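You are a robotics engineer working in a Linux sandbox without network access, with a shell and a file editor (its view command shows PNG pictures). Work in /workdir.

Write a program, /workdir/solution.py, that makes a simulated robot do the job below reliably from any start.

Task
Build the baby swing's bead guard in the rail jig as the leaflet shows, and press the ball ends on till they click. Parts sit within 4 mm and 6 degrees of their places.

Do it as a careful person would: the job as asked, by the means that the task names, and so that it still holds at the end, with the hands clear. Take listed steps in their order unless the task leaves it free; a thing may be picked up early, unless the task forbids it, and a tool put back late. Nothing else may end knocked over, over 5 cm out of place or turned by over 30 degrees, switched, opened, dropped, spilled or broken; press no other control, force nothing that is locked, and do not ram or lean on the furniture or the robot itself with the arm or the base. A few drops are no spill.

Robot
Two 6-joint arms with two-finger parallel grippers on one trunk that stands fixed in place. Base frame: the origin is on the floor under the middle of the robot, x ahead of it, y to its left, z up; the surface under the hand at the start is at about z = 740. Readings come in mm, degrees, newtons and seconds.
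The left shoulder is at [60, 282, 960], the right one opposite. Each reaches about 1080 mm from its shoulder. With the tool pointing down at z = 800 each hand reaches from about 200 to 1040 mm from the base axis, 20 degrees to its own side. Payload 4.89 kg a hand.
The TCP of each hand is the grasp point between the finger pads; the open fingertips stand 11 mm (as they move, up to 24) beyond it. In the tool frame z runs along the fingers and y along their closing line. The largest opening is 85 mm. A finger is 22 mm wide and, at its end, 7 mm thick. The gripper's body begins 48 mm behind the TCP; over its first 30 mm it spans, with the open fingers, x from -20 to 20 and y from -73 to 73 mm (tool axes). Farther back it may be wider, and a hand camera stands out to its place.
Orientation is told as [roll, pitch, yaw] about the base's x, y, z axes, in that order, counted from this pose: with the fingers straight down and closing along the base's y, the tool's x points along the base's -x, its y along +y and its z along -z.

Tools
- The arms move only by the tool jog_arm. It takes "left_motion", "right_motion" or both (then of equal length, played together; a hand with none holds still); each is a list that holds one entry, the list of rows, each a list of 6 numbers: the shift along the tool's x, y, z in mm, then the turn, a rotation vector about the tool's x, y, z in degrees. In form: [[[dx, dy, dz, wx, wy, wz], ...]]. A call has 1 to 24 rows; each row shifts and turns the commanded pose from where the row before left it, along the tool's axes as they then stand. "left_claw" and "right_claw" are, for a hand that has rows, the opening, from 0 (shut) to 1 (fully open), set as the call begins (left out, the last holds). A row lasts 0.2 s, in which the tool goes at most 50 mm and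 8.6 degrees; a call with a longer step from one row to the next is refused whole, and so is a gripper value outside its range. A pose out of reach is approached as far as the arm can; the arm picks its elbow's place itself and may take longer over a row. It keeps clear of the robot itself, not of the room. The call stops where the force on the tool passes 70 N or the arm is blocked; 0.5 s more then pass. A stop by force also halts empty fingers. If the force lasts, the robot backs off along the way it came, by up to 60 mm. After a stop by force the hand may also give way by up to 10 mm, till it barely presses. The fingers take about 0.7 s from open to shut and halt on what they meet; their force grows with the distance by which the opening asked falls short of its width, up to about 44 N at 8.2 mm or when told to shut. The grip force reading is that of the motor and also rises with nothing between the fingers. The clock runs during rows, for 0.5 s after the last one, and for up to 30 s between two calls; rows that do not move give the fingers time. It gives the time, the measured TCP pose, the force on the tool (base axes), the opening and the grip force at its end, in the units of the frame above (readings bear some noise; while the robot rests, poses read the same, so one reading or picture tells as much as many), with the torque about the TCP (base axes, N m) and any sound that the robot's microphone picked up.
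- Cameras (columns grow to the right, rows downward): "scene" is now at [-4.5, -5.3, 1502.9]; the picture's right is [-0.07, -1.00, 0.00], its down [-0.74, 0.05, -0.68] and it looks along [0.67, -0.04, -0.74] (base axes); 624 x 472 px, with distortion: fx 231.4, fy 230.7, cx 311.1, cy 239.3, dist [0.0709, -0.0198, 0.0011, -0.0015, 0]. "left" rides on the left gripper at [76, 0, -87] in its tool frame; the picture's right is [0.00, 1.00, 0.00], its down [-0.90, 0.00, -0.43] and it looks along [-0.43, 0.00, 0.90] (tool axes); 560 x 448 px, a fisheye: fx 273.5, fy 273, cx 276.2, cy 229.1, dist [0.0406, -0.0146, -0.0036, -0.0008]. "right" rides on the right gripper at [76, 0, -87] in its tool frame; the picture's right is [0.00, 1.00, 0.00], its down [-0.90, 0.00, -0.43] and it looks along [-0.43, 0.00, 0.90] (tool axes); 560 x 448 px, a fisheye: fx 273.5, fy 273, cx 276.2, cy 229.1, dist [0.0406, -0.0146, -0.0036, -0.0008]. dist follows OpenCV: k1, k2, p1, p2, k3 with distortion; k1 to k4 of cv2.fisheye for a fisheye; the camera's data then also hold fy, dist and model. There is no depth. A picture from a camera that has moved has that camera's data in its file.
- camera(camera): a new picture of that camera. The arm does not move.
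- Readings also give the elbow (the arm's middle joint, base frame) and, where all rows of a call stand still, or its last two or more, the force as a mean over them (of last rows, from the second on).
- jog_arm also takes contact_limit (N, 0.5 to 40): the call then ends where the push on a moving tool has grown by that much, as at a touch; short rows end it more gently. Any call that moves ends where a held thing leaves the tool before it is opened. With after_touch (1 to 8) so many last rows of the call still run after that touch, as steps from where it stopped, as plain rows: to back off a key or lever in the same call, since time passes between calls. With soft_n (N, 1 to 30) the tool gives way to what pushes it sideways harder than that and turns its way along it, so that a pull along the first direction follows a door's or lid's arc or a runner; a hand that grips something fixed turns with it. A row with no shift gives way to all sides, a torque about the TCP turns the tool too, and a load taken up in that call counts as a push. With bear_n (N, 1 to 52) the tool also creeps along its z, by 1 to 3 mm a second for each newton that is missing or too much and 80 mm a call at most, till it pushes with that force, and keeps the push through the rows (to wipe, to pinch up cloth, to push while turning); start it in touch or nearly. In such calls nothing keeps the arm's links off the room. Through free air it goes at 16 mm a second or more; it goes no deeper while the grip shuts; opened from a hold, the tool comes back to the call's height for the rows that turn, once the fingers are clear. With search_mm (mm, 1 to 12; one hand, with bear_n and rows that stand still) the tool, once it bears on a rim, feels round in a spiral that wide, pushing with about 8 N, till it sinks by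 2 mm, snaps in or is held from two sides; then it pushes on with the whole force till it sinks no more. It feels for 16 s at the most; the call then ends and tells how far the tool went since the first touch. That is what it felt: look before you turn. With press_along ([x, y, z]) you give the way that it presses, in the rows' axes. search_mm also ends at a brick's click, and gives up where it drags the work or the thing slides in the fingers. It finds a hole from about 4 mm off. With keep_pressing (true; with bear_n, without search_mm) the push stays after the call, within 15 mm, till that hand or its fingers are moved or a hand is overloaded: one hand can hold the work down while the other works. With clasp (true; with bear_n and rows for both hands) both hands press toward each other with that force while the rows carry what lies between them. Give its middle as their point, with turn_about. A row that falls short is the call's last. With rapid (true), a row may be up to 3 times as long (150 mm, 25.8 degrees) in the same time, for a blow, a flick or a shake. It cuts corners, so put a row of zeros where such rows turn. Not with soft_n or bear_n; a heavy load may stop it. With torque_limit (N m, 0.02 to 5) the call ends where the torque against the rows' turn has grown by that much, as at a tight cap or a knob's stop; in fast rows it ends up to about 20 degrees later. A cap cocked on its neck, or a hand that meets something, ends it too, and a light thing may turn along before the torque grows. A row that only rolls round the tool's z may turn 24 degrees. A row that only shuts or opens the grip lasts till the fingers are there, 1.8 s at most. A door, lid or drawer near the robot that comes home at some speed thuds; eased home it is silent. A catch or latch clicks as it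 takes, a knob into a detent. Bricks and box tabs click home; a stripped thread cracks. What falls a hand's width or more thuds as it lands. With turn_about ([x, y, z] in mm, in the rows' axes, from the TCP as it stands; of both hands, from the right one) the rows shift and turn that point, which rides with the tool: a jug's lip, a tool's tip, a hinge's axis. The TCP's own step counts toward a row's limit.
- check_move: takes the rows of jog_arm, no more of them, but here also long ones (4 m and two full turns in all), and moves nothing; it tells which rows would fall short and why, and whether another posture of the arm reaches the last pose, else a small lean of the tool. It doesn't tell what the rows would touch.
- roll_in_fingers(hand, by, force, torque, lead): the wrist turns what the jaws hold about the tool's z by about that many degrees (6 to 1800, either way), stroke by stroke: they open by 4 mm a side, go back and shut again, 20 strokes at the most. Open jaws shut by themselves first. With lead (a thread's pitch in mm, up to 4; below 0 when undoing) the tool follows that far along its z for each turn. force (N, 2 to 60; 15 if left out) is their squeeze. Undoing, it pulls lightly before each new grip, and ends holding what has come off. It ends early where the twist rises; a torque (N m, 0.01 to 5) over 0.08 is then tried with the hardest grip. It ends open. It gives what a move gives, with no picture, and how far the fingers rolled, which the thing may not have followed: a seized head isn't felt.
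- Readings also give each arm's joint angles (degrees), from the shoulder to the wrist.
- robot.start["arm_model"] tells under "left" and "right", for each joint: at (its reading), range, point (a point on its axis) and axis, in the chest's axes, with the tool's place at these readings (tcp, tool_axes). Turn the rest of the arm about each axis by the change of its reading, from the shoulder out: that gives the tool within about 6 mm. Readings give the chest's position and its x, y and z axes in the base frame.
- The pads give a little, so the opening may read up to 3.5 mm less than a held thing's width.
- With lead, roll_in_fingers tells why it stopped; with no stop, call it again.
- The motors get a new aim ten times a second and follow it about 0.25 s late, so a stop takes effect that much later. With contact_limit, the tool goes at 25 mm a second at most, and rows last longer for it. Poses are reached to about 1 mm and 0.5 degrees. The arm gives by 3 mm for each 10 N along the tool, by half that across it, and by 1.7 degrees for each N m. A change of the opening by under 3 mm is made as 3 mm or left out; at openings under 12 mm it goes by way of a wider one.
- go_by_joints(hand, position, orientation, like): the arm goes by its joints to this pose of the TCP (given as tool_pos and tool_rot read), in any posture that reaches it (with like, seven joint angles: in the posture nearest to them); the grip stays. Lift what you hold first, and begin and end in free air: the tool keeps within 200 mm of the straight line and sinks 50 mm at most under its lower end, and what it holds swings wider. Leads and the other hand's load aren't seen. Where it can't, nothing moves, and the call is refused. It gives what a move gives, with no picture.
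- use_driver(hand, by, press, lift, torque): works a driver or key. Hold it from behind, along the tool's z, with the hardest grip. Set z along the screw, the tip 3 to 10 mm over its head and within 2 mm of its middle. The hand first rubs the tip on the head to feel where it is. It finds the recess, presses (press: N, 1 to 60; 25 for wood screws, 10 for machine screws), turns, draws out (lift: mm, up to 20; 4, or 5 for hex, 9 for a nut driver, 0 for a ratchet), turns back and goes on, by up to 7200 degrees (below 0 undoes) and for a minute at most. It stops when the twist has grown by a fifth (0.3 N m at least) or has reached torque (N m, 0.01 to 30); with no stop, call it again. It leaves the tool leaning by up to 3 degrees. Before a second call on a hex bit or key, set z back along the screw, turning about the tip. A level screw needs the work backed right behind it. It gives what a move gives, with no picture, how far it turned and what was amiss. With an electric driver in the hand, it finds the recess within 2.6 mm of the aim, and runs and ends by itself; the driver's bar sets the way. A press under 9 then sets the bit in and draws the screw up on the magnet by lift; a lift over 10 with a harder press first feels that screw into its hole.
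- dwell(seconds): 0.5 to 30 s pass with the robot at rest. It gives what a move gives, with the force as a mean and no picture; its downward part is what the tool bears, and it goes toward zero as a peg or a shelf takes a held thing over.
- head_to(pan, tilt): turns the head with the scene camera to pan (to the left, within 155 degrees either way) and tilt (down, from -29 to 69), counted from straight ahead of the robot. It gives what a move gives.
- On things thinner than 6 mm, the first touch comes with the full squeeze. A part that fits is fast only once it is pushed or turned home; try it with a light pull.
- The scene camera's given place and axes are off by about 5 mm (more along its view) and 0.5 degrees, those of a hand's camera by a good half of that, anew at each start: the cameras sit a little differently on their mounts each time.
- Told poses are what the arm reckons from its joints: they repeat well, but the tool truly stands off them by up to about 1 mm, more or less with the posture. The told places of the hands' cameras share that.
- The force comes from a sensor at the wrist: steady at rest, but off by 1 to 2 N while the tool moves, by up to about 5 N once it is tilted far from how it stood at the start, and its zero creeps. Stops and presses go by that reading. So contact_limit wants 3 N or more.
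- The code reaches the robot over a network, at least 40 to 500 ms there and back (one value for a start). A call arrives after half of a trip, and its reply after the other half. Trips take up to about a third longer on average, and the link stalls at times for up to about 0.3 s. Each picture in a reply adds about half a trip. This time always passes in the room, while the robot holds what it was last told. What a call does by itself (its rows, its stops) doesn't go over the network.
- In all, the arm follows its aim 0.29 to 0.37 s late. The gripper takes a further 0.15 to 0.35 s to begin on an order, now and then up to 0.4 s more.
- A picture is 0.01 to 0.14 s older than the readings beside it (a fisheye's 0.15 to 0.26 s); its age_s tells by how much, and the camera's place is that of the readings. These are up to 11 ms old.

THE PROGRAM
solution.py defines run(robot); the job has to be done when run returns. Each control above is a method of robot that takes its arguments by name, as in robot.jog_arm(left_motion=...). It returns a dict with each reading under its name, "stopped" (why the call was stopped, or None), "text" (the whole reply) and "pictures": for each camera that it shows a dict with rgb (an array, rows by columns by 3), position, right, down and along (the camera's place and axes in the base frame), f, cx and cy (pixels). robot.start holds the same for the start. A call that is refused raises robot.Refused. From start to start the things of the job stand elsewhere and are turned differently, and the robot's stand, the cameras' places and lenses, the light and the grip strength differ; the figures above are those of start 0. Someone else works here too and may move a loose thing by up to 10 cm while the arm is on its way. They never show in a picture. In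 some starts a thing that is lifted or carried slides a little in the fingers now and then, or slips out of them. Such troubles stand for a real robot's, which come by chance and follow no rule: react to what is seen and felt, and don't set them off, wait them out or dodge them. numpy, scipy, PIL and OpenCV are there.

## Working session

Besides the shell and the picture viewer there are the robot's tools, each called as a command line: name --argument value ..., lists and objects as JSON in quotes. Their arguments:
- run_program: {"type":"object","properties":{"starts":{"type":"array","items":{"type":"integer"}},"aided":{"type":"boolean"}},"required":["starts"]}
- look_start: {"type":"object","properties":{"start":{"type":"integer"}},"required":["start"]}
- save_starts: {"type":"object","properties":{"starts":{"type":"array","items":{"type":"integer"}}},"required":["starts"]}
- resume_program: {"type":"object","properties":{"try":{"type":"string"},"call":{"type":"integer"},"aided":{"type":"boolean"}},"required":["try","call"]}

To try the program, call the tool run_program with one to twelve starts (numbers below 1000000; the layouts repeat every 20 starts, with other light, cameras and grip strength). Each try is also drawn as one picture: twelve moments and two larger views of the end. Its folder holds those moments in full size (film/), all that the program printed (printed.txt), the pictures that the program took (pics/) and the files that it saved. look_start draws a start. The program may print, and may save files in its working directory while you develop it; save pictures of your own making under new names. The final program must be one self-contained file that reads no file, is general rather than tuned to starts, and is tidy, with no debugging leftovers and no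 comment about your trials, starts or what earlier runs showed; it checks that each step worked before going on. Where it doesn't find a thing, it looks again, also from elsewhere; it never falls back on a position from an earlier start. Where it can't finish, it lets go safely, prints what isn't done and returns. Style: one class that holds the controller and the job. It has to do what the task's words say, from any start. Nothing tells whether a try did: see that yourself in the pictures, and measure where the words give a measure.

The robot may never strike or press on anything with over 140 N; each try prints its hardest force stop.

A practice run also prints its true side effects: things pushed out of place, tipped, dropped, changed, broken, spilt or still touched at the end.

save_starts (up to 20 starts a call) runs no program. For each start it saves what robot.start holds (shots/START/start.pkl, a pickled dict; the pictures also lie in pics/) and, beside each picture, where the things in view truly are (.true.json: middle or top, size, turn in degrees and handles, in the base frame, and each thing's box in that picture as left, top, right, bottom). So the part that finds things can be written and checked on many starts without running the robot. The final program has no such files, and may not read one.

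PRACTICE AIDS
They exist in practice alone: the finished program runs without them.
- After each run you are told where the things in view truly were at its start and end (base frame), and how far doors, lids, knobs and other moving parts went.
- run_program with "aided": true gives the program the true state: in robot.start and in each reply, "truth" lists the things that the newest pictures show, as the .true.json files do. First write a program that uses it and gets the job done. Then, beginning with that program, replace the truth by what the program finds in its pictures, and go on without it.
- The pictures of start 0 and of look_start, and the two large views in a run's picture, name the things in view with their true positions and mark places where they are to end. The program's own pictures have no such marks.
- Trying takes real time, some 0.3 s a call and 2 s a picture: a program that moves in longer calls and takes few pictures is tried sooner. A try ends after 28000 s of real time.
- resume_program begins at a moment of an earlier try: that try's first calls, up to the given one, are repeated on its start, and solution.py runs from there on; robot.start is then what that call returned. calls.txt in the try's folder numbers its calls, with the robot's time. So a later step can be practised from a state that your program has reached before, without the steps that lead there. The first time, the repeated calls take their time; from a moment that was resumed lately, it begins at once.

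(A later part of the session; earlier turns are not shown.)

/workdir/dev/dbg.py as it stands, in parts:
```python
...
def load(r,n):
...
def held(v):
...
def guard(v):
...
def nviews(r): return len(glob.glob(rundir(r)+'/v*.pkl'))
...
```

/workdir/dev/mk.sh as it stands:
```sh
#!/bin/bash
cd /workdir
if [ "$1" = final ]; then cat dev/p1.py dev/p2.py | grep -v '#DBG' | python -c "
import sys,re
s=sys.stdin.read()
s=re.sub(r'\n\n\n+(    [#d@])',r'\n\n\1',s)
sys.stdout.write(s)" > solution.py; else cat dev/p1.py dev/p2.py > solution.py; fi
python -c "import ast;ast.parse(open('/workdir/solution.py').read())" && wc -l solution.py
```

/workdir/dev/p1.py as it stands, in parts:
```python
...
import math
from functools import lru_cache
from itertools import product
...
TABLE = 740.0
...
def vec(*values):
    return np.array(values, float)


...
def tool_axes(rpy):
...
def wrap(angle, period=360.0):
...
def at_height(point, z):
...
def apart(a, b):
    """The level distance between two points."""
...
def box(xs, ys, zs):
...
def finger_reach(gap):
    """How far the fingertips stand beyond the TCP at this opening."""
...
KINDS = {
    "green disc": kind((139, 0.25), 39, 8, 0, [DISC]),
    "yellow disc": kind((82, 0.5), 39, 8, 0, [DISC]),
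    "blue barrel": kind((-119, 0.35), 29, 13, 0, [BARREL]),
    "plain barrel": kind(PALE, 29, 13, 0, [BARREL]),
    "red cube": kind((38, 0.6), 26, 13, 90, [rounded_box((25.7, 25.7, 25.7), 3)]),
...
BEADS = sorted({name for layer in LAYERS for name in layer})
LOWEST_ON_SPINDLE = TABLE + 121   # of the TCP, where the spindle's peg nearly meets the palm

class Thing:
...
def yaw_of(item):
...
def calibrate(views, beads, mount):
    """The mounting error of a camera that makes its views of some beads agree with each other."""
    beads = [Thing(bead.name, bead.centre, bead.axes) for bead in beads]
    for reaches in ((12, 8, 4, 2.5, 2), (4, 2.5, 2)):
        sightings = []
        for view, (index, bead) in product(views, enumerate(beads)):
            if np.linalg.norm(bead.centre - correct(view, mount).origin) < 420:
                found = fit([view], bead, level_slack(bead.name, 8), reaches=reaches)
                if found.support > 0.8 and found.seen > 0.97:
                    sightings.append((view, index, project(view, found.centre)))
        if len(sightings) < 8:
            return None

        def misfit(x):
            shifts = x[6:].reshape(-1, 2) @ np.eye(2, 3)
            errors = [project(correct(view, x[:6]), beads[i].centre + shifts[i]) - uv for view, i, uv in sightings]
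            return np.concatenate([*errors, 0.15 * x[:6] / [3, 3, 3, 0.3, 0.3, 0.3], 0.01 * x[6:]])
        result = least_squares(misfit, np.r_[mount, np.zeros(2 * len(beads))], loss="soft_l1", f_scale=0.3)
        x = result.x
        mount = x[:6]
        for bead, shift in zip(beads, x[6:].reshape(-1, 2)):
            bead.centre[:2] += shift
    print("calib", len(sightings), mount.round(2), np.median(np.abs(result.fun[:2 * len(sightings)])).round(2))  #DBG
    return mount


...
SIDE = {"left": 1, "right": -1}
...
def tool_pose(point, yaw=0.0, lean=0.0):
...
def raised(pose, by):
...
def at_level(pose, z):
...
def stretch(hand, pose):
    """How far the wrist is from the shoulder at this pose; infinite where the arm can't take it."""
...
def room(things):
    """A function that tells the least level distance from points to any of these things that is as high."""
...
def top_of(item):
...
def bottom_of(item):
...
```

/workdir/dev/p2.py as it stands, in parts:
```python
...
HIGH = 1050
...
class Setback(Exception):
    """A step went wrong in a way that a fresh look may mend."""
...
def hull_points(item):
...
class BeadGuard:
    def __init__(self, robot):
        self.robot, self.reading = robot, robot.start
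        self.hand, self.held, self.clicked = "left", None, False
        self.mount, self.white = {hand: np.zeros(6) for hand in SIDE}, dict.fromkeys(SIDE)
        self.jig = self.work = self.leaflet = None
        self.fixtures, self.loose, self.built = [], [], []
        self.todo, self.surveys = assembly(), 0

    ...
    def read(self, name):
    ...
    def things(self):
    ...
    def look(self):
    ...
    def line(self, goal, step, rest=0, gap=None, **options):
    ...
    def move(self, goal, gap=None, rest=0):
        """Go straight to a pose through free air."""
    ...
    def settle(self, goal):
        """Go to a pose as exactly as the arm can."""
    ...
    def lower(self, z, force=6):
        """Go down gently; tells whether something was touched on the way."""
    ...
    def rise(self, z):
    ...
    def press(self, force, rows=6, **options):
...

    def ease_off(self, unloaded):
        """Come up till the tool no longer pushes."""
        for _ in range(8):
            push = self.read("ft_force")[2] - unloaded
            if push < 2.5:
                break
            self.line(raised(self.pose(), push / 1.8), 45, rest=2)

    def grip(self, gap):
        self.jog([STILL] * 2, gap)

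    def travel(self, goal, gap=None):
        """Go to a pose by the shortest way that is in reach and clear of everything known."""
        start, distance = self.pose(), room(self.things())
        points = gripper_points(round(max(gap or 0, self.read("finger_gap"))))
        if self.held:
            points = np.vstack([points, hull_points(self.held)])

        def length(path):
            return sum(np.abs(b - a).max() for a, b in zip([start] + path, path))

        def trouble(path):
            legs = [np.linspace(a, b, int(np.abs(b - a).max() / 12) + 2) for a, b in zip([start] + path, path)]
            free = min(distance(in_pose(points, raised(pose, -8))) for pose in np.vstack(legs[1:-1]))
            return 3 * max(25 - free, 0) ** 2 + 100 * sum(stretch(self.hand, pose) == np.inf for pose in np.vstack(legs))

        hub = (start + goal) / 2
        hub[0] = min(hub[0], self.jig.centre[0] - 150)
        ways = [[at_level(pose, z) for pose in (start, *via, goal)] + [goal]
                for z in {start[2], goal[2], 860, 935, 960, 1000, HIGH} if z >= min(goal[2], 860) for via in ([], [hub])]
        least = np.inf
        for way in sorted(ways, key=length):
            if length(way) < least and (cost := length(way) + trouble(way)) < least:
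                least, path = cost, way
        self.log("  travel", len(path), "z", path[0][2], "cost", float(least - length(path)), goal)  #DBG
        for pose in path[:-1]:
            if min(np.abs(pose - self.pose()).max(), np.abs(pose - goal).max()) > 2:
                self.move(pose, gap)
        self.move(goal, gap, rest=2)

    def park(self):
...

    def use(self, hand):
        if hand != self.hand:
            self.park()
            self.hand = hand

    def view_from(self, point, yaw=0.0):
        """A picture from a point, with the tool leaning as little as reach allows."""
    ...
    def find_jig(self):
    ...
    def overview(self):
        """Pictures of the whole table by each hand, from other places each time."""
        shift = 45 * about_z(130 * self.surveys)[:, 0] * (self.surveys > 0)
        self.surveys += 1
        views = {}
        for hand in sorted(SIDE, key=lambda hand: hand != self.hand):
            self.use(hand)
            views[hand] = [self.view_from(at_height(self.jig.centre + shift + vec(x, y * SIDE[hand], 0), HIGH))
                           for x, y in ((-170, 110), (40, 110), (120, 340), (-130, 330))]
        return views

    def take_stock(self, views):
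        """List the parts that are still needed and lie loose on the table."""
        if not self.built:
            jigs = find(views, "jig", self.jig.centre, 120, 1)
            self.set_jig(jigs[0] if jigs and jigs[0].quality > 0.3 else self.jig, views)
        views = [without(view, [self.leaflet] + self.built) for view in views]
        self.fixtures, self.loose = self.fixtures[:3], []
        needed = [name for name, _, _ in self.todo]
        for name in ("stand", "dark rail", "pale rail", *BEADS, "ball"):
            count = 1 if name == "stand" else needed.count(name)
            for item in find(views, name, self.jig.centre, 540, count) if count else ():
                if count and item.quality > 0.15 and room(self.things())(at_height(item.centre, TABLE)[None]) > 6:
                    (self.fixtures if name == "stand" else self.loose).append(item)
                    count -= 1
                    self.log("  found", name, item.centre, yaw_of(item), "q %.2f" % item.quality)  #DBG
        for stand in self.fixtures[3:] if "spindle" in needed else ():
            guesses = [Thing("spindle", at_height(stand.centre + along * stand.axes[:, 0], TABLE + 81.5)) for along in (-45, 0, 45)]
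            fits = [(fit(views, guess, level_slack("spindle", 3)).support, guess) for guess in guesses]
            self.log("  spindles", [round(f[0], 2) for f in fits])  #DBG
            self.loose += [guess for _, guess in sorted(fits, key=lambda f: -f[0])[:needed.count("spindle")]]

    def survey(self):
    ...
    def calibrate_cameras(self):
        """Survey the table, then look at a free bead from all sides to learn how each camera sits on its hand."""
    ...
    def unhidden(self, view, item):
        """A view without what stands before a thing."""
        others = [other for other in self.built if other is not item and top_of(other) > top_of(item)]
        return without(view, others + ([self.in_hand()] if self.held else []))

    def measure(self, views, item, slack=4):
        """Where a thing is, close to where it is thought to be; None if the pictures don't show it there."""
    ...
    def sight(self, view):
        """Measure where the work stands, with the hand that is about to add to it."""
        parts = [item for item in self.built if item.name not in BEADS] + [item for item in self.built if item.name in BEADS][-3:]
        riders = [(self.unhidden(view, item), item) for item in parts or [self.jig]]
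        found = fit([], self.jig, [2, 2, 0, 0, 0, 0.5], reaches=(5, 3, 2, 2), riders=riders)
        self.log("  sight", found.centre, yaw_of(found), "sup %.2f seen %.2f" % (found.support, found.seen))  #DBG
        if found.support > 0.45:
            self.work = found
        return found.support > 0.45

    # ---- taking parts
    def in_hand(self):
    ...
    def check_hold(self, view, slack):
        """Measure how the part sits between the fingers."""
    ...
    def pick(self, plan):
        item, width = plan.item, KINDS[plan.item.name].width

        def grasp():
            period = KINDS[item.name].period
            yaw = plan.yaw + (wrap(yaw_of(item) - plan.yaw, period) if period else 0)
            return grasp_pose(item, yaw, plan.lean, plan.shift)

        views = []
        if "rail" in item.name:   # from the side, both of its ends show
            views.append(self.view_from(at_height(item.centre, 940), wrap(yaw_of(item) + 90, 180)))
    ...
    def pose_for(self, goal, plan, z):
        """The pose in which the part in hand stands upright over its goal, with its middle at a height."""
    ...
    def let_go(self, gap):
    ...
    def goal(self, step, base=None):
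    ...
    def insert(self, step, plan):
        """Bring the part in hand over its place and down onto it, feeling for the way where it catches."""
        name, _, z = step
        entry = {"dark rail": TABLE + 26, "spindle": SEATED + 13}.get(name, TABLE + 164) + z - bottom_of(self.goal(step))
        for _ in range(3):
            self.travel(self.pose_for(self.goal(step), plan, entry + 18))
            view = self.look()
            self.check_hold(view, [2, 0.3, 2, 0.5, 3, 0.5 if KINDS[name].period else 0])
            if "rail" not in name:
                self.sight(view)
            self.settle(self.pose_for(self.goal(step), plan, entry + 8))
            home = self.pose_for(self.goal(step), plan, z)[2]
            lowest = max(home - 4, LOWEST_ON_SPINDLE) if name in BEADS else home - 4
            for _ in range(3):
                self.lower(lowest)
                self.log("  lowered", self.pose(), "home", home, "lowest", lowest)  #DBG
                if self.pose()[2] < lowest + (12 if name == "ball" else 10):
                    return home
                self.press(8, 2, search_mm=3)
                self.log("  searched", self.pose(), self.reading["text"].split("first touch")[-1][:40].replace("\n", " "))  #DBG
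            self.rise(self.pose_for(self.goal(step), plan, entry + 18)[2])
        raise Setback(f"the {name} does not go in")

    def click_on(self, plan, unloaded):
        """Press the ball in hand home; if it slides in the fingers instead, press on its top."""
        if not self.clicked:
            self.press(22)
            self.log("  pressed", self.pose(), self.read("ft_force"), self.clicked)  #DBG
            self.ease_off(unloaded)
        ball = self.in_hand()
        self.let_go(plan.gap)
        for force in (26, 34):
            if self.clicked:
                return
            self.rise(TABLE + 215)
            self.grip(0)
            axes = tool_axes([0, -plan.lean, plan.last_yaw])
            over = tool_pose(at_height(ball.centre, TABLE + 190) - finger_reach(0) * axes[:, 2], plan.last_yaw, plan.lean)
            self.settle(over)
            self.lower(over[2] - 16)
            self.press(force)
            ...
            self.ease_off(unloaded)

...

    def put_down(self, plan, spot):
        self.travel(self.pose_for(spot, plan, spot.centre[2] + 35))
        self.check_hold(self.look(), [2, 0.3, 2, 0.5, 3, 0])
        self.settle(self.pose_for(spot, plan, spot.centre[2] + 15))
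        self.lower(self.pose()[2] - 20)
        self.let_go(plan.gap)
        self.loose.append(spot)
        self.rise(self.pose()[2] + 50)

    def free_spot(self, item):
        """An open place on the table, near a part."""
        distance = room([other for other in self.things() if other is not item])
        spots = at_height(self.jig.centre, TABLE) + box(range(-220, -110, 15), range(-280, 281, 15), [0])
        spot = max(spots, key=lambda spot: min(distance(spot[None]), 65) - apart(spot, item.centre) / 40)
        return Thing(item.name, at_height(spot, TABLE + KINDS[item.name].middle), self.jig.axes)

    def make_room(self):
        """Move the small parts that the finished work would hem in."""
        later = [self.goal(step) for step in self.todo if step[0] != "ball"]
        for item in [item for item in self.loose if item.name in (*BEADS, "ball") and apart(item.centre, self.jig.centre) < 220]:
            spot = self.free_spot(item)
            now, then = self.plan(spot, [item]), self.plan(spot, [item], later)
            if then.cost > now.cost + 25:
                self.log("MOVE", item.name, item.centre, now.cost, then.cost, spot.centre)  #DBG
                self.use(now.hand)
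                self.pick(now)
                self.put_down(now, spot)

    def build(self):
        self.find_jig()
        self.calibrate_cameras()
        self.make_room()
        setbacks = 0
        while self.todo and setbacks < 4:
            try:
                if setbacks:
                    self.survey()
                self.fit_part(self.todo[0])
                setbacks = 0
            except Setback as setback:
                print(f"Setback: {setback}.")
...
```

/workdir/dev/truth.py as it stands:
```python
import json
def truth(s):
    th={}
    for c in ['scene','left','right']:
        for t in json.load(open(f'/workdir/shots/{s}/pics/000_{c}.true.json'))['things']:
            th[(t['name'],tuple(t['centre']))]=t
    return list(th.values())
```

View /workdir/runs/018_start3/film.png

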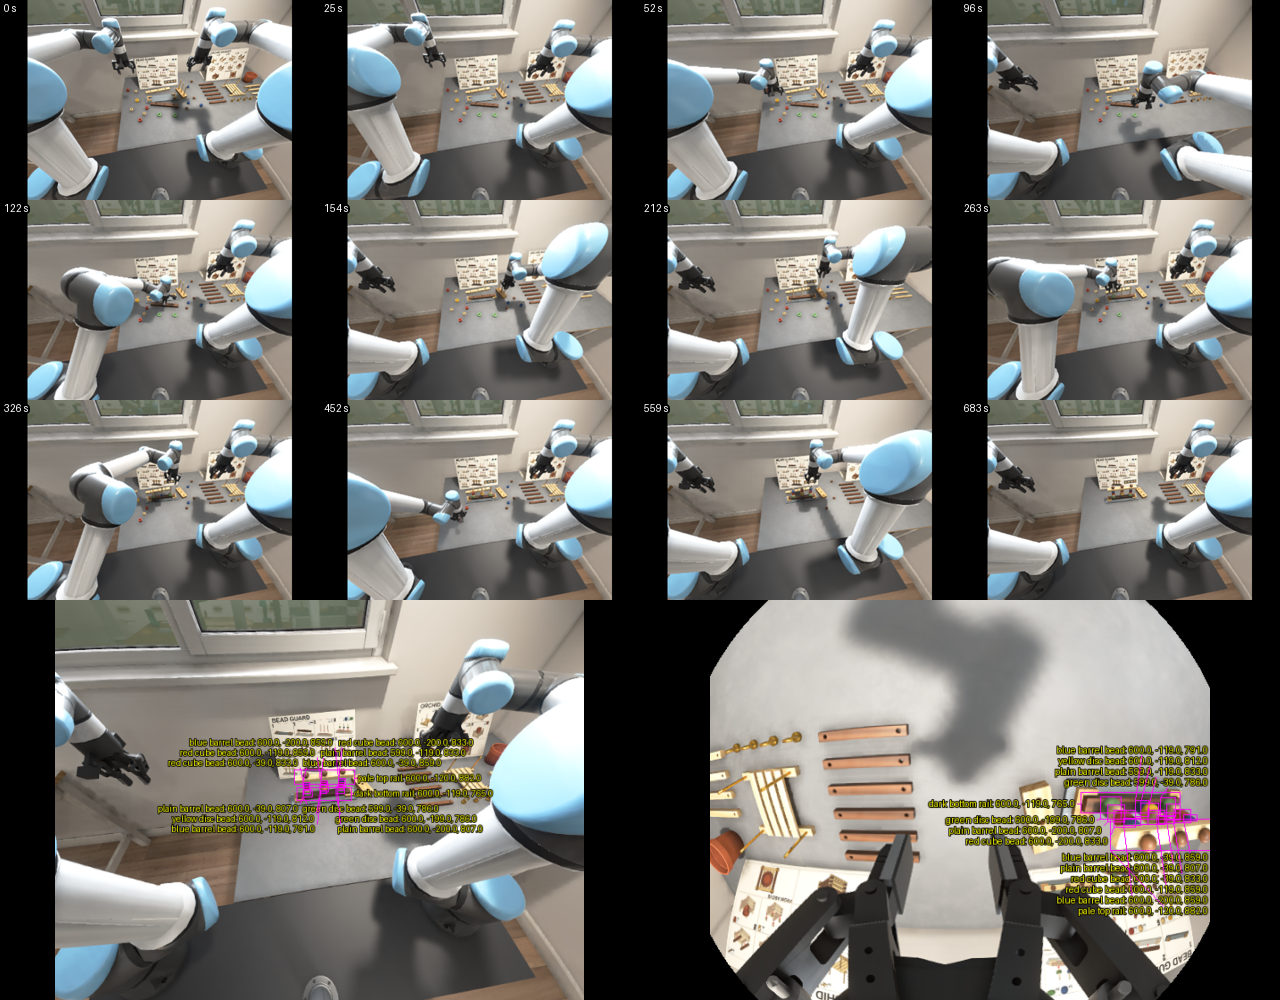

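```bash
cd /workdir; for s in 3 4 5 6 7 11; do echo "== $s"; grep -h "searched\|pressed\|MOVE\|SETB\|heard [^N]" runs/018_start$s/log.txt | cut -c1-110; done; grep "sight" runs/018_start4/log.txt | tail -9; grep -h sight runs/018_start{3,5,6,7,11}/log.txt | awk '{print $6}' | sort -n | head -12 | tr '\n' ' '
```

```text
== 3
180   searched [603.6,-37.8,877.9,-0.4,0.9,0.4] : [2.3, 1.2, -0.4] chest position: [-0.3
618   heard snap None [601.5,-39.7,918.6,0.0,-0.1,-0.1] [1.0, -0.7, 20.4] 27.2
618   pressed [601.5,-39.7,918.6,0.0,-0.1,-0.1] [1.0, -0.7, 20.4] True
650   heard snap None [601.4,-119.2,918.3,0.1,-0.5,0.2] [-0.2, 0.2, 19.9] 27.2
650   pressed [601.4,-119.2,918.3,0.1,-0.5,0.2] [-0.2, 0.2, 19.9] True
674   heard snap None [600.5,-201.3,919.1,0.1,-0.5,-0.2] [-0.2, 0.9, 20.2] 27.2
674   pressed [600.5,-201.3,919.1,0.1,-0.5,-0.2] [-0.2, 0.9, 20.2] True
== 4
305   searched [703.1,-48.5,875.1,-0.2,0.3,0.0] : [2.2, 1.3, -1.1] chest position: [-0.0
766 SETBACK the jig is not where it was
812 SETBACK the jig is not where it was
858 SETBACK the jig is not where it was
903 SETBACK the jig is not where it was
== 5
597   pressed [650.8,159.2,915.5,0.1,0.0,-0.3] [0.0, 0.5, 15.1] False
607   heard snap None [651.6,159.7,939.5,-0.1,-0.8,0.2] [0.3, 0.3, 26.0] 0.0
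607   pressed top [651.6,159.7,939.5,-0.1,-0.8,0.2] [0.3, 0.3, 26.0] True
634   pressed [651.6,78.8,916.1,-0.4,0.0,-0.2] [-0.4, 0.9, 20.1] False
644   heard snap None [652.7,78.7,939.7,0.0,-1.0,0.2] [0.4, 0.0, 26.1] 0.0
644   pressed top [652.7,78.7,939.7,0.0,-1.0,0.2] [0.4, 0.0, 26.1] True
675   pressed [652.1,0.0,915.5,0.1,0.1,-0.2] [-1.1, -0.7, 18.7] False
685   heard snap None [652.5,1.2,939.5,0.3,-0.7,-0.2] [0.0, 0.2, 27.4] 0.0
685   pressed top [652.5,1.2,939.5,0.3,-0.7,-0.2] [0.0, 0.2, 27.4] True
== 6
90 MOVE plain barrel [805.8,185.3,753.0] 11.3 165.3 [572.2,84.3,753.0]
649   pressed [749.1,160.3,915.1,-0.1,0.1,0.1] [0.1, -1.0, 15.2] False
661   heard snap None [751.4,159.9,939.0,-0.1,-0.6,-0.4] [-0.6, -0.5, 26.5] 0.0
661   pressed top [751.4,159.9,939.0,-0.1,-0.6,-0.4] [-0.6, -0.5, 26.5] True
692   pressed [748.6,80.6,915.6,0.3,-0.3,0.3] [-1.1, 1.1, 18.1] False
703   heard snap None [751.0,81.7,939.1,0.4,-0.8,-0.2] [0.2, 1.1, 25.5] 0.0
703   pressed top [751.0,81.7,939.1,0.4,-0.8,-0.2] [0.2, 1.1, 25.5] True
732   pressed [748.9,0.2,915.4,0.2,-0.4,-0.2] [0.0, 1.4, 15.2] False
744   heard snap None [749.2,1.3,939.2,0.5,-0.8,0.3] [-0.3, 0.9, 26.3] 0.0
744   pressed top [749.2,1.3,939.2,0.5,-0.8,0.3] [-0.3, 0.9, 26.3] True
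== 7
796   heard snap None [599.9,-38.7,917.1,0.3,-0.5,0.0] [-0.5, 0.0, 18.8] 27.3
796   pressed [599.9,-38.7,917.1,0.3,-0.5,0.0] [-0.5, 0.0, 18.8] True
832   heard snap None [600.6,-118.8,918.5,0.1,-0.5,0.0] [-0.2, 0.1, 19.4] 27.3
832   pressed [600.6,-118.8,918.5,0.1,-0.5,0.0] [-0.2, 0.1, 19.4] True
869   heard snap None [602.3,-198.0,918.4,0.0,-0.5,-0.2] [-0.2, -0.6, 18.9] 27.6
869   pressed [602.3,-198.0,918.4,0.0,-0.5,-0.2] [-0.2, -0.6, 18.9] True
== 11
106 MOVE blue barrel [705.5,-153.4,753.0] 18.0 67.7 [490.0,-94.4,753.0]
310   searched [652.6,-148.4,877.1,0.2,-0.8,0.8] : [2.3, 1.2, -1.1] chest position: [-0.0
765   pressed [651.7,10.0,915.5,-0.4,0.1,0.2] [-1.6, 0.0, 18.0] False
777   heard snap None [653.7,9.2,939.1,-0.3,-1.0,-0.3] [-0.6, -0.1, 26.4] 0.0
777   pressed top [653.7,9.2,939.1,-0.3,-1.0,-0.3] [-0.6, -0.1, 26.4] True
814   pressed [652.0,-68.4,916.5,0.1,-0.4,-0.2] [-1.0, -1.3, 20.6] False
826   heard snap None [653.8,-67.6,940.3,0.2,-0.3,0.3] [-0.2, -0.6, 26.1] 0.0
826   pressed top [653.8,-67.6,940.3,0.2,-0.3,0.3] [-0.2, -0.6, 26.1] True
855   pressed [653.2,-148.2,916.6,0.0,-0.3,-0.3] [-1.4, -1.4, 21.5] False
868   heard snap None [653.8,-148.3,940.2,-0.2,-0.7,0.1] [-0.3, -0.5, 25.1] 0.0
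868   pressed top [653.8,-148.3,940.2,-0.2,-0.7,0.1] [-0.3, -0.5, 25.1] True
595   sight [700.0,30.7,759.0] 90.4 sup 0.58 seen 0.68
626   sight [700.2,31.1,759.0] 90.2 sup 0.52 seen 0.71
667   sight [700.7,31.0,759.0] 89.9 sup 0.48 seen 0.71
713   sight [700.2,31.5,759.0] 90.2 sup 0.49 seen 0.69
753   sight [701.1,30.9,759.0] 90.2 sup 0.48 seen 0.75
766   sight [700.8,31.4,759.0] 90.5 sup 0.42 seen 0.71
812   sight [700.7,31.4,759.0] 90.6 sup 0.43 seen 0.72
858   sight [701.1,31.4,759.0] 90.4 sup 0.44 seen 0.71
903   sight [701.0,31.4,759.0] 90.5 sup 0.40 seen 0.71
0.42 0.42 0.43 0.45 0.45 0.47 0.47 0.47 0.48 0.48 0.48 0.48 
```

```bash
cd /workdir/dev; cat > t4.py <<'E'
from dbg import *
import re
def true_held(v):
    h=held(v); key={'dark rail':'dark','pale rail':'pale','spindle':'spindle','ball':'ball'}.get(h.name,h.name)
    c=[t for t in v.d['truth'] or [] if key in t['name'] and np.linalg.norm(t['centre']-h.centre)<30]
    return c[0] if c else None
if __name__=='__main__':
  for r in sorted(glob.glob('/workdir/runs/%s*'%sys.argv[1])):
    log=open(r+'/log.txt').read().split('\n'); out=[]; allr=[]
    for i,l in enumerate(log):
        m=re.match(r'\d+ +view (\d+)',l)
        if m and i+1<len(log) and ' hold ' in log[i+1]:
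            v=load(r,int(m.group(1))); t=true_held(v)
            if t is None or v.tcp[2]<800 and 'rail' not in v.d['held'].name: continue
            est=np.array(eval(log[i+1].split()[2])); c=(t['centre']-v.tcp-[0,0,1.7*(v.d['held'].name=='ball')])@v.tool
            slide=c-v.d['held'].centre; allr.append(np.r_[slide,est-c])
            if abs(slide).max()>1.8 or t['tilt']>2 or abs(est-c).max()>1.8: out.append('%s %s slide %s tilt %d esterr %s'%(m.group(1),v.d['held'].name,slide.round(1),t['tilt'],(est-c).round(1)))
    a=np.array(allr); print(r[-11:],len(a),'mean',a.mean(0).round(1),'sd',a.std(0).round(1)); print('\n'.join('    '+o for o in out))
E
python t4.py 018; python t4.py 017; python - <<'E'
from dbg import *
v=load('018_start3',30); print(len(v.d['truth']),sorted({t['name'] for t in v.d['truth']}))
E
```

```text
018_start11 19 mean [-0.6 -0.2 -0.   0.5  0.  -0.2] sd [0.7 0.5 0.8 0.8 0.4 0.8]
    65 plain barrel slide [-0.6  0.3 -3.3] tilt 0 esterr [ 2.4 -0.3 -1. ]
    95 pale rail slide [-1.8 -0.5 -0.2] tilt 0 esterr [ 1.1 -0.8  0.3]
/018_start3 18 mean [ 0.   0.3 -0.  -0.2 -0.3  0.1] sd [0.5 0.3 0.2 0.5 0.3 0.5]

/018_start4 16 mean [-0.2 -0.3 -0.4  0.1  0.3  0.3] sd [0.6 0.4 0.8 0.4 0.4 0.5]
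    70 plain barrel slide [-0.6 -1.2 -3. ] tilt 0 esterr [0.1 1.1 0.2]
/018_start5 18 mean [-0.6  0.2 -0.1  0.6 -0.1  0.1] sd [0.4 0.3 0.7 0.5 0.2 0.7]
    86 blue barrel slide [-0.7  0.6 -1.8] tilt 0 esterr [ 0.8 -0.3  0.3]
/018_start6 19 mean [-0.3 -0.2  0.   0.5  0.2 -0.1] sd [0.9 0.4 0.4 0.6 0.4 0.8]
    53 green disc slide [ 2.7 -0.4  0.4] tilt 0 esterr [0.3 0.1 0.5]
/018_start7 18 mean [-0.4  0.1 -0.3  0.6 -0.3 -0. ] sd [0.4 0.3 0.7 0.7 0.3 0.7]
    58 yellow disc slide [-0.2  0.8 -2.7] tilt 0 esterr [-0.3 -0.5  0.6]
    70 plain barrel slide [-0.9  0.4  0.4] tilt 0 esterr [ 1.9 -0.2 -1.6]
/017_start0 7 mean [-0.2  0.   0.   0.   0.2 -0.2] sd [1.3 0.5 0.1 0.8 0.5 0.6]
    29 spindle slide [-3.1 -0.8  0.1] tilt 0 esterr [ 1.4  0.9 -0.9]
/017_start1 9 mean [-0.6 -0.   0.1 -0.   0.1  0.4] sd [1.2 0.5 0.2 0.7 0.4 0.6]
    32 spindle slide [-3.8 -0.1  0.3] tilt 0 esterr [1.3 0.4 0.3]
/017_start2 10 mean [-0.5  0.  -0.4  0.1 -0.1  0.6] sd [0.7 0.3 0.7 0.6 0.3 0.7]
    35 spindle slide [-1.9 -0.2  0. ] tilt 0 esterr [1.3 0.  0.4]
    43 blue barrel slide [ 0.1  0.  -2.3] tilt 0 esterr [-1.  -0.1  1.1]
16 ['blue barrel bead', 'dark bottom rail', 'green disc bead', 'guard spindle', 'pale top rail', 'plain barrel bead', 'red cube bead', 'yellow disc bead']
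```

```bash
cd /workdir/dev; cat > t5.py <<'E'
import sys,glob,pickle,numpy as np
from truth import truth
for r in sorted(glob.glob('/workdir/runs/%s*'%sys.argv[1])):
    s=int(r.split('start')[1]); T=truth(s%20); seen=set()
    for f in sorted(glob.glob(r+'/v*.pkl')):
        for t in pickle.load(open(f,'rb'))['truth'] or []:
            c=np.array(t['centre'])
            if t['foot_top_z'][0]<743 and 'ball' not in t['name']:
                d=min(np.linalg.norm(c-o['centre']) for o in T if o['name']==t['name'])
                k=(t['name'],round(c[0]/8),round(c[1]/8))
                if d>3 and k not in seen: seen.add(k); print(r[-11:],f[-7:-4],t['name'],c,round(d),t['tilt'])
E
python t5.py 018; python t5.py 017; cd ..; grep -B7 -A2 searched runs/018_start3/log.txt | cut -c1-150 | grep -v travel; grep -B6 -A2 searched runs/018_start11/log.txt | grep "hold\|lowered\|sight" | cut -c1-150; grep -h -A1 "  view" runs/018*/log.txt | grep "measure" | awk '$0~/(786|791|807|812|833|859|882|903.5|830.5|765).?0?\]/ {n=$3; if($3!="spindle"&&$3!="ball") n=$3" "$4; print n, $(NF-4), $(NF-2), $NF}' | sort -k1,1 -k3,3n | awk '{k=$1; c[k]++; if(c[k]<=3) print}'
```

```text
018_start11 025 blue barrel bead [490. -95. 753.] 176 0
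/018_start6 025 plain barrel bead [573.  84. 753.] 82 0
/018_start6 064 plain barrel bead [573.  85. 753.] 81 0
148   measure spindle [593.4,-338.6,821.5] d [-0.7,0.3] 0.0 sup 0.53 seen 1.00 match 0.80
159   view 30
159   hold [0.1,-0.6,48.5] d [0.2,-0.6,0.5] [-0.3,-0.9,0.0] sup 0.78 seen 0.71 gap 9.9
159   sight [600.1,-120.3,759.0] 90.1 sup 0.66 seen 0.95
162   heard None stopped in row 5 (right hand): the force on the tool changed by as much as was asked; the  [601.3,-38.9,896.6,-0.2,0.6,-0.1] [0.0, 0.
162   lowered [601.3,-38.9,896.6,-0.2,0.6,-0.1] home 879.0 lowest 875.0
180   searched [603.6,-37.8,877.9,-0.4,0.9,0.4] : [2.3, 1.2, -0.4] chest position: [-0.3
181   lowered [603.6,-38.2,877.8,-0.2,0.9,-0.1] home 879.0 lowest 875.0
184   view 31
285   hold [0.0,-0.5,47.1] d [-0.6,-0.5,-0.7] [0.0,0.3,0.0] sup 0.89 seen 0.57 gap 10.1
285   sight [649.8,-69.6,759.0] 90.3 sup 0.79 seen 0.83
291   lowered [650.5,-149.6,896.4,0.6,-1.0,0.1] home 877.6 lowest 873.6
311   lowered [653.1,-148.5,877.2,0.1,-0.9,0.3] home 877.6 lowest 873.6
ball 0.57 0.43 0.86
ball 0.85 0.49 0.89
ball 1.00 0.50 0.93
blue barrel 0.71 0.70 0.93
blue barrel 0.75 0.71 0.85
blue barrel 0.79 0.69 0.88
dark rail 0.74 0.94 0.89
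dark rail 0.74 1.00 0.99
dark rail 0.75 1.00 0.97
green disc 0.83 0.87 0.89
green disc 0.84 0.85 0.93
green disc 0.86 0.86 0.88
pale rail 0.69 0.82 0.30
pale rail 0.70 0.83 0.63
pale rail 0.79 0.84 0.81
plain barrel 0.32 0.67 0.82
plain barrel 0.35 0.70 0.93
plain barrel 0.36 0.67 0.97
red cube 0.81 0.77 0.90
red cube 0.83 0.76 0.99
red cube 0.85 0.76 0.88
spindle 0.74 1.00 0.71
spindle 0.78 1.00 0.84
spindle 0.78 1.00 0.88
yellow disc 0.88 0.75 0.56
yellow disc 0.98 0.77 0.71
yellow disc 0.98 0.78 0.63
```

```bash
cd /workdir; python - <<'E'
s=open('dev/p2.py').read()
def rep(a,b):
    global s
    assert s.count(a)==1,(s.count(a),a)
    s=s.replace(a,b)
rep('''        others = [other for other in self.built if other is not item and top_of(other) > top_of(item)]
''','''        level = min(top_of(item), bottom_of(item) + 25)
        others = [other for other in self.built if other is not item and top_of(other) > level + 1]
''')
rep('''        if found.support > 0.45:
            self.work = found
        return found.support > 0.45
''','''        if found.support > 0.35:
            self.work = found
        return found.support > 0.35

    def in_place(self, part, views):
        """A part as it is seen at its place in the work, or None. In doubt, it is looked at from the front."""
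        for aside in (None, 40, -50):
            if aside:
                views = [self.view_from(at_height(part.centre, part.centre[2] + 70) + vec(-110, aside, 0))]
            found = self.measure(views, part, 2) if views else None
            if found and apart(found.centre, part.centre) < 4:
                return found
''')
rep('''            for _ in range(3):
                self.lower(lowest)
                self.log("  lowered", self.pose(), "home", home, "lowest", lowest)  #DBG
                if self.pose()[2] < lowest + (12 if name == "ball" else 10):
                    return home
                self.press(8, 2, search_mm=3)
                self.log("  searched", self.pose(), self.reading["text"].split("first touch")[-1][:40].replace("\\n", " "))  #DBG
''','''            for push in range(4):
                if push > 1:
                    self.press(8, 2, search_mm=push + 1)
                    self.log("  searched", self.pose(), self.reading["text"].split("first touch")[-1][:40].replace("\\n", " "))  #DBG
                self.lower(lowest, 9 if push else 6)
                self.log("  lowered", push, self.pose(), "home", home, "lowest", lowest)  #DBG
                if self.pose()[2] < lowest + (12 if name == "ball" else 10):
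                    return
''')
i=s.index('    def click_on(')
s=s[:i]+'''    def put_down(self, plan, spot):
        self.travel(self.pose_for(spot, plan, spot.centre[2] + 35))
        self.check_hold(self.look(), [2, 0.3, 2, 0.5, 3, 0])
        self.settle(self.pose_for(spot, plan, spot.centre[2] + 15))
        self.lower(self.pose()[2] - 20)
        self.let_go(plan.gap)
        self.loose.append(spot)
        self.rise(self.pose()[2] + 50)

    def free_spot(self, item):
        """An open place on the table for a part, near to where it is."""
        distance = room([other for other in self.things() if other is not item])
        shape = hull_points(Thing(item.name, (0, 0, 0), self.jig.axes)) * [1, 1, 0]
        spots = at_height(self.jig.centre, TABLE) + box(range(-220, -90, 15), range(-280, 281, 15), [0])
        spot = max(spots, key=lambda spot: min(distance(spot + shape), 50) - apart(spot, item.centre) / 40)
        return Thing(item.name, at_height(spot, TABLE + KINDS[item.name].middle), self.jig.axes)

    def make_room(self):
        """Move the small parts that the finished work would hem in."""
        later = [self.goal(step) for step in self.todo if step[0] != "ball"]
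        for item in [item for item in self.loose if item.name in SMALL and apart(item.centre, self.jig.centre) < 220]:
            spot = self.free_spot(item)
            now, then = self.plan(spot, [item]), self.plan(spot, [item], later)
            if then.cost > now.cost + 25:
                self.log("MOVE", item.name, item.centre, now.cost, then.cost, spot.centre)  #DBG
                self.pick(now)
                self.put_down(now, spot)

    # ---- the leaflet's steps

    def fetch(self, step):
        """Take the part for a step, fit it and draw the hand back."""
        name = step[0]
        plan = self.plan(self.goal(step), [item for item in self.loose if item.name == name])
        if plan.cost == np.inf:
            raise Setback(f"no {name} is in sight and in reach")
        self.log("STEP", step[:2], plan.hand, "cost %.0f yaw %.0f/%.0f lean %d shift %d gap %d" % (plan.cost, plan.yaw, plan.last_yaw, plan.lean, plan.shift, plan.gap), plan.item.centre)  #DBG
        self.use(plan.hand)
        if "rail" in name and not self.sight(self.view_from(at_height(self.jig.centre, 950))):
            raise Setback("the jig is not where it was")
        self.pick(plan)
        self.insert(step, plan)
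        if name == "ball" and not self.clicked:
            self.press_down(22)
        self.let_go(plan.gap)
        self.move(at_level(self.pose(), 950 if self.built else 880), rest=2)

    def over(self, part, tips, yaw):
        """A pose in reach of the hand in use, or else the other, with the shut fingertips at a height over a part."""
        for hand, lean in product(self.hands(), (0, 12, 24)):
            pose = tool_pose(at_height(part.centre, tips) - finger_reach(0) * tool_axes([0, -lean, yaw])[:, 2], yaw, lean)
            if stretch(hand, at_level(pose, 960)) < 800:
                self.use(hand)
                return pose
        raise Setback(f"the {part.name} is out of reach")

    def press_home(self, step):
        """Press on a ball's top till it clicks."""
        for force in (26, 32, 40):
            if self.clicked:
                return
            self.travel(self.over(self.goal(step), TABLE + 205, 0), 0)
            self.sight(self.look())
            self.settle(self.over(self.goal(step), TABLE + 190, 0))
            self.lower(self.pose()[2] - 18)
            self.press_down(force)
            self.rise(965)
        if not self.clicked:
            raise Setback("the ball does not click")

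    def square_up(self, part, found):
        """Turn a cube square to the rail by shutting the fingers on it."""
        for _ in range(3):
            if found is None or abs(wrap(yaw_of(found) - yaw_of(self.work), 90)) < 3.5:
                return
            pose = self.over(found, bottom_of(part) + 15, yaw_of(self.work) - 90)
            self.log("  SQUARE", yaw_of(found))  #DBG
            self.travel(at_level(pose, 950), 50)
            self.settle(at_level(pose, 935))
            if not self.lower(max(pose[2], LOWEST_ON_SPINDLE)):
                self.grip(0)
                self.grip(50)
            self.move(at_level(pose, 950), rest=2)
            found = self.in_place(part, [self.look()])

    def do_step(self, step, again):
        part = self.goal(step, self.jig)
        found = again and self.in_place(part, [])
        if not found:
            if again:
                self.survey()
            self.clicked = False
            self.fetch(step)
            found = self.in_place(part, [self.look()])
        if not found:
            raise Setback(f"the {part.name} is not seen in its place")
        if part.name == "red cube":
            self.square_up(part, found)
        if part.name == "ball":
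            self.press_home(step)
        self.built.append(part)
        self.todo.remove(step)

    def prepare(self, again):
        self.find_jig()
        self.calibrate_cameras()
        self.make_room()

    def free_hand(self):
        """Lay down what the hand holds and lift it clear."""
        if self.held:
            self.rise(950)
            self.put_down(self.last_plan, self.free_spot(self.in_hand()))
        self.rise(900)

    def persist(self, action):
        """Try something till it works; the action is told whether it has failed before."""
        for attempt in range(6):
            try:
                if attempt:
                    self.free_hand()
                return action(attempt > 0)
            except (Setback, self.robot.Refused) as setback:
                print(f"Setback: {setback}.")
                self.log("SETBACK", setback)  #DBG
        raise Setback("giving up")

    def build(self):
        with suppress(Setback):
            self.persist(self.prepare)
            while self.todo:
                self.persist(partial(self.do_step, self.todo[0]))
        with suppress(Setback, self.robot.Refused):
            self.free_hand()
        with suppress(Setback, self.robot.Refused):
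            self.park()
        print("Not fitted: " + ", ".join(step[0] for step in self.todo) if self.todo else "The bead guard is built.")


def run(robot):
    BeadGuard(robot).build()
'''
i=s.index('    def ease_off('); j=s.index('    def grip(')
s=s[:i]+'''    def press_down(self, force):
        """Push with a force, then come up till the tool no longer pushes."""
        unloaded = self.read("ft_force")[2]
        self.press(force)
        self.log("  pressed", force, self.pose(), self.read("ft_force"), self.clicked)  #DBG
        for _ in range(8):
            push = self.read("ft_force")[2] - unloaded
            if push < 2.5:
                break
            self.line(raised(self.pose(), push / 1.8), 45, rest=2)

'''+s[j:]
rep('''    def use(self, hand):''','''    def hands(self):
        return sorted(SIDE, key=lambda hand: hand != self.hand)

    def use(self, hand):''')
s=s.replace("for hand in sorted(SIDE, key=lambda hand: hand != self.hand):","for hand in self.hands():")
rep('''        item, width = plan.item, KINDS[plan.item.name].width
''','''        item, width, self.last_plan = plan.item, KINDS[plan.item.name].width, plan
        self.use(plan.hand)
''')
rep('self.hand, self.held, self.clicked = "left", None, False','self.hand, self.held, self.last_plan, self.clicked = "left", None, None, False')
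rep('("stand", "dark rail", "pale rail", *BEADS, "ball")','("stand", "dark rail", "pale rail", *SMALL)')
rep("for z in {start[2], goal[2], 860, 935, 960, 1000, HIGH} if","for z in sorted({start[2], goal[2], 860, 935, 960, 1000, HIGH}) if")
rep("return sum(np.abs(b - a).max() for a, b in zip([start] + path, path))","return sum(np.abs(b - a).max() for a, b in zip([start] + path, path)) + 0.01 * path[0][2]")
open('dev/p2.py','w').write(s)
s=open('dev/p1.py').read()
rep("from functools import lru_cache","from contextlib import suppress\nfrom functools import lru_cache, partial")
rep('''LOWEST_ON_SPINDLE =''','''SMALL = (*BEADS, "ball")
LOWEST_ON_SPINDLE =''')
rep('''    print("calib", len(sightings), mount.round(2), np.median(np.abs(result.fun[:2 * len(sightings)])).round(2))  #DBG
''','')
rep('''        result = least_squares(misfit, np.r_[mount, np.zeros(2 * len(beads))], loss="soft_l1", f_scale=0.3)
        x = result.x
''','''        x = least_squares(misfit, np.r_[mount, np.zeros(2 * len(beads))], loss="soft_l1", f_scale=0.3).x
''')
open('dev/p1.py','w').write(s)
E
dev/mk.sh; cd dev; python -m pyflakes ../solution.py 2>&1 | head -3; cat > t3.py <<'E'
from dbg import *
for r in sorted(glob.glob('/workdir/runs/018*')):
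    o=[]
    for n in range(22,nviews(r)+1):
        v=load(r,n); b=guard(v)
        if b.held and b.built and v.tcp[2]>880 and 'rail' not in b.held.name or r.endswith('t4') and n in(88,97):
            if not b.built: continue
            b.sight(v); tr=[t for t in v.d['truth'] if 'dark' in t['name']]
            if tr: o.append([*(b.work.centre[:2]-tr[0]['centre'][:2]),yaw_of(b.work)-90,getattr(b.work,'support',0)])
    o=np.array(o); print(r[-7:],len(o),abs(o[:,:3]).max(0).round(1),o[:,3].round(2).tolist())
E
python t3.py
```

```text
1120 solution.py
python3.13: No module named pyflakes
start11 18 [1.1 1.3 0.3] [0.73, 0.73, 0.79, 0.69, 0.73, 0.79, 0.75, 0.76, 0.76, 0.73, 0.71, 0.73, 0.54, 0.62, 0.67, 0.64, 0.63, 0.67]
_start3 18 [0.4 2.  0.3] [0.66, 0.65, 0.72, 0.71, 0.6, 0.83, 0.81, 0.84, 0.84, 0.81, 0.79, 0.73, 0.67, 0.7, 0.77, 0.58, 0.62, 0.63]
_start4 17 [1.1 0.6 0.6] [0.67, 0.69, 0.73, 0.7, 0.74, 0.72, 0.74, 0.78, 0.73, 0.76, 0.75, 0.7, 0.61, 0.67, 0.67, 0.61, 0.58]
_start5 18 [0.6 0.8 0.4] [0.7, 0.69, 0.78, 0.75, 0.82, 0.79, 0.79, 0.82, 0.82, 0.75, 0.8, 0.72, 0.63, 0.61, 0.69, 0.75, 0.76, 0.81]
_start6 18 [0.8 1.2 0.3] [0.62, 0.71, 0.75, 0.71, 0.76, 0.75, 0.77, 0.66, 0.72, 0.73, 0.75, 0.71, 0.58, 0.64, 0.68, 0.67, 0.67, 0.78]
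_start7 18 [1.  0.8 0.3] [0.68, 0.71, 0.73, 0.7, 0.74, 0.76, 0.73, 0.79, 0.8, 0.75, 0.78, 0.72, 0.58, 0.59, 0.71, 0.71, 0.69, 0.73]
```

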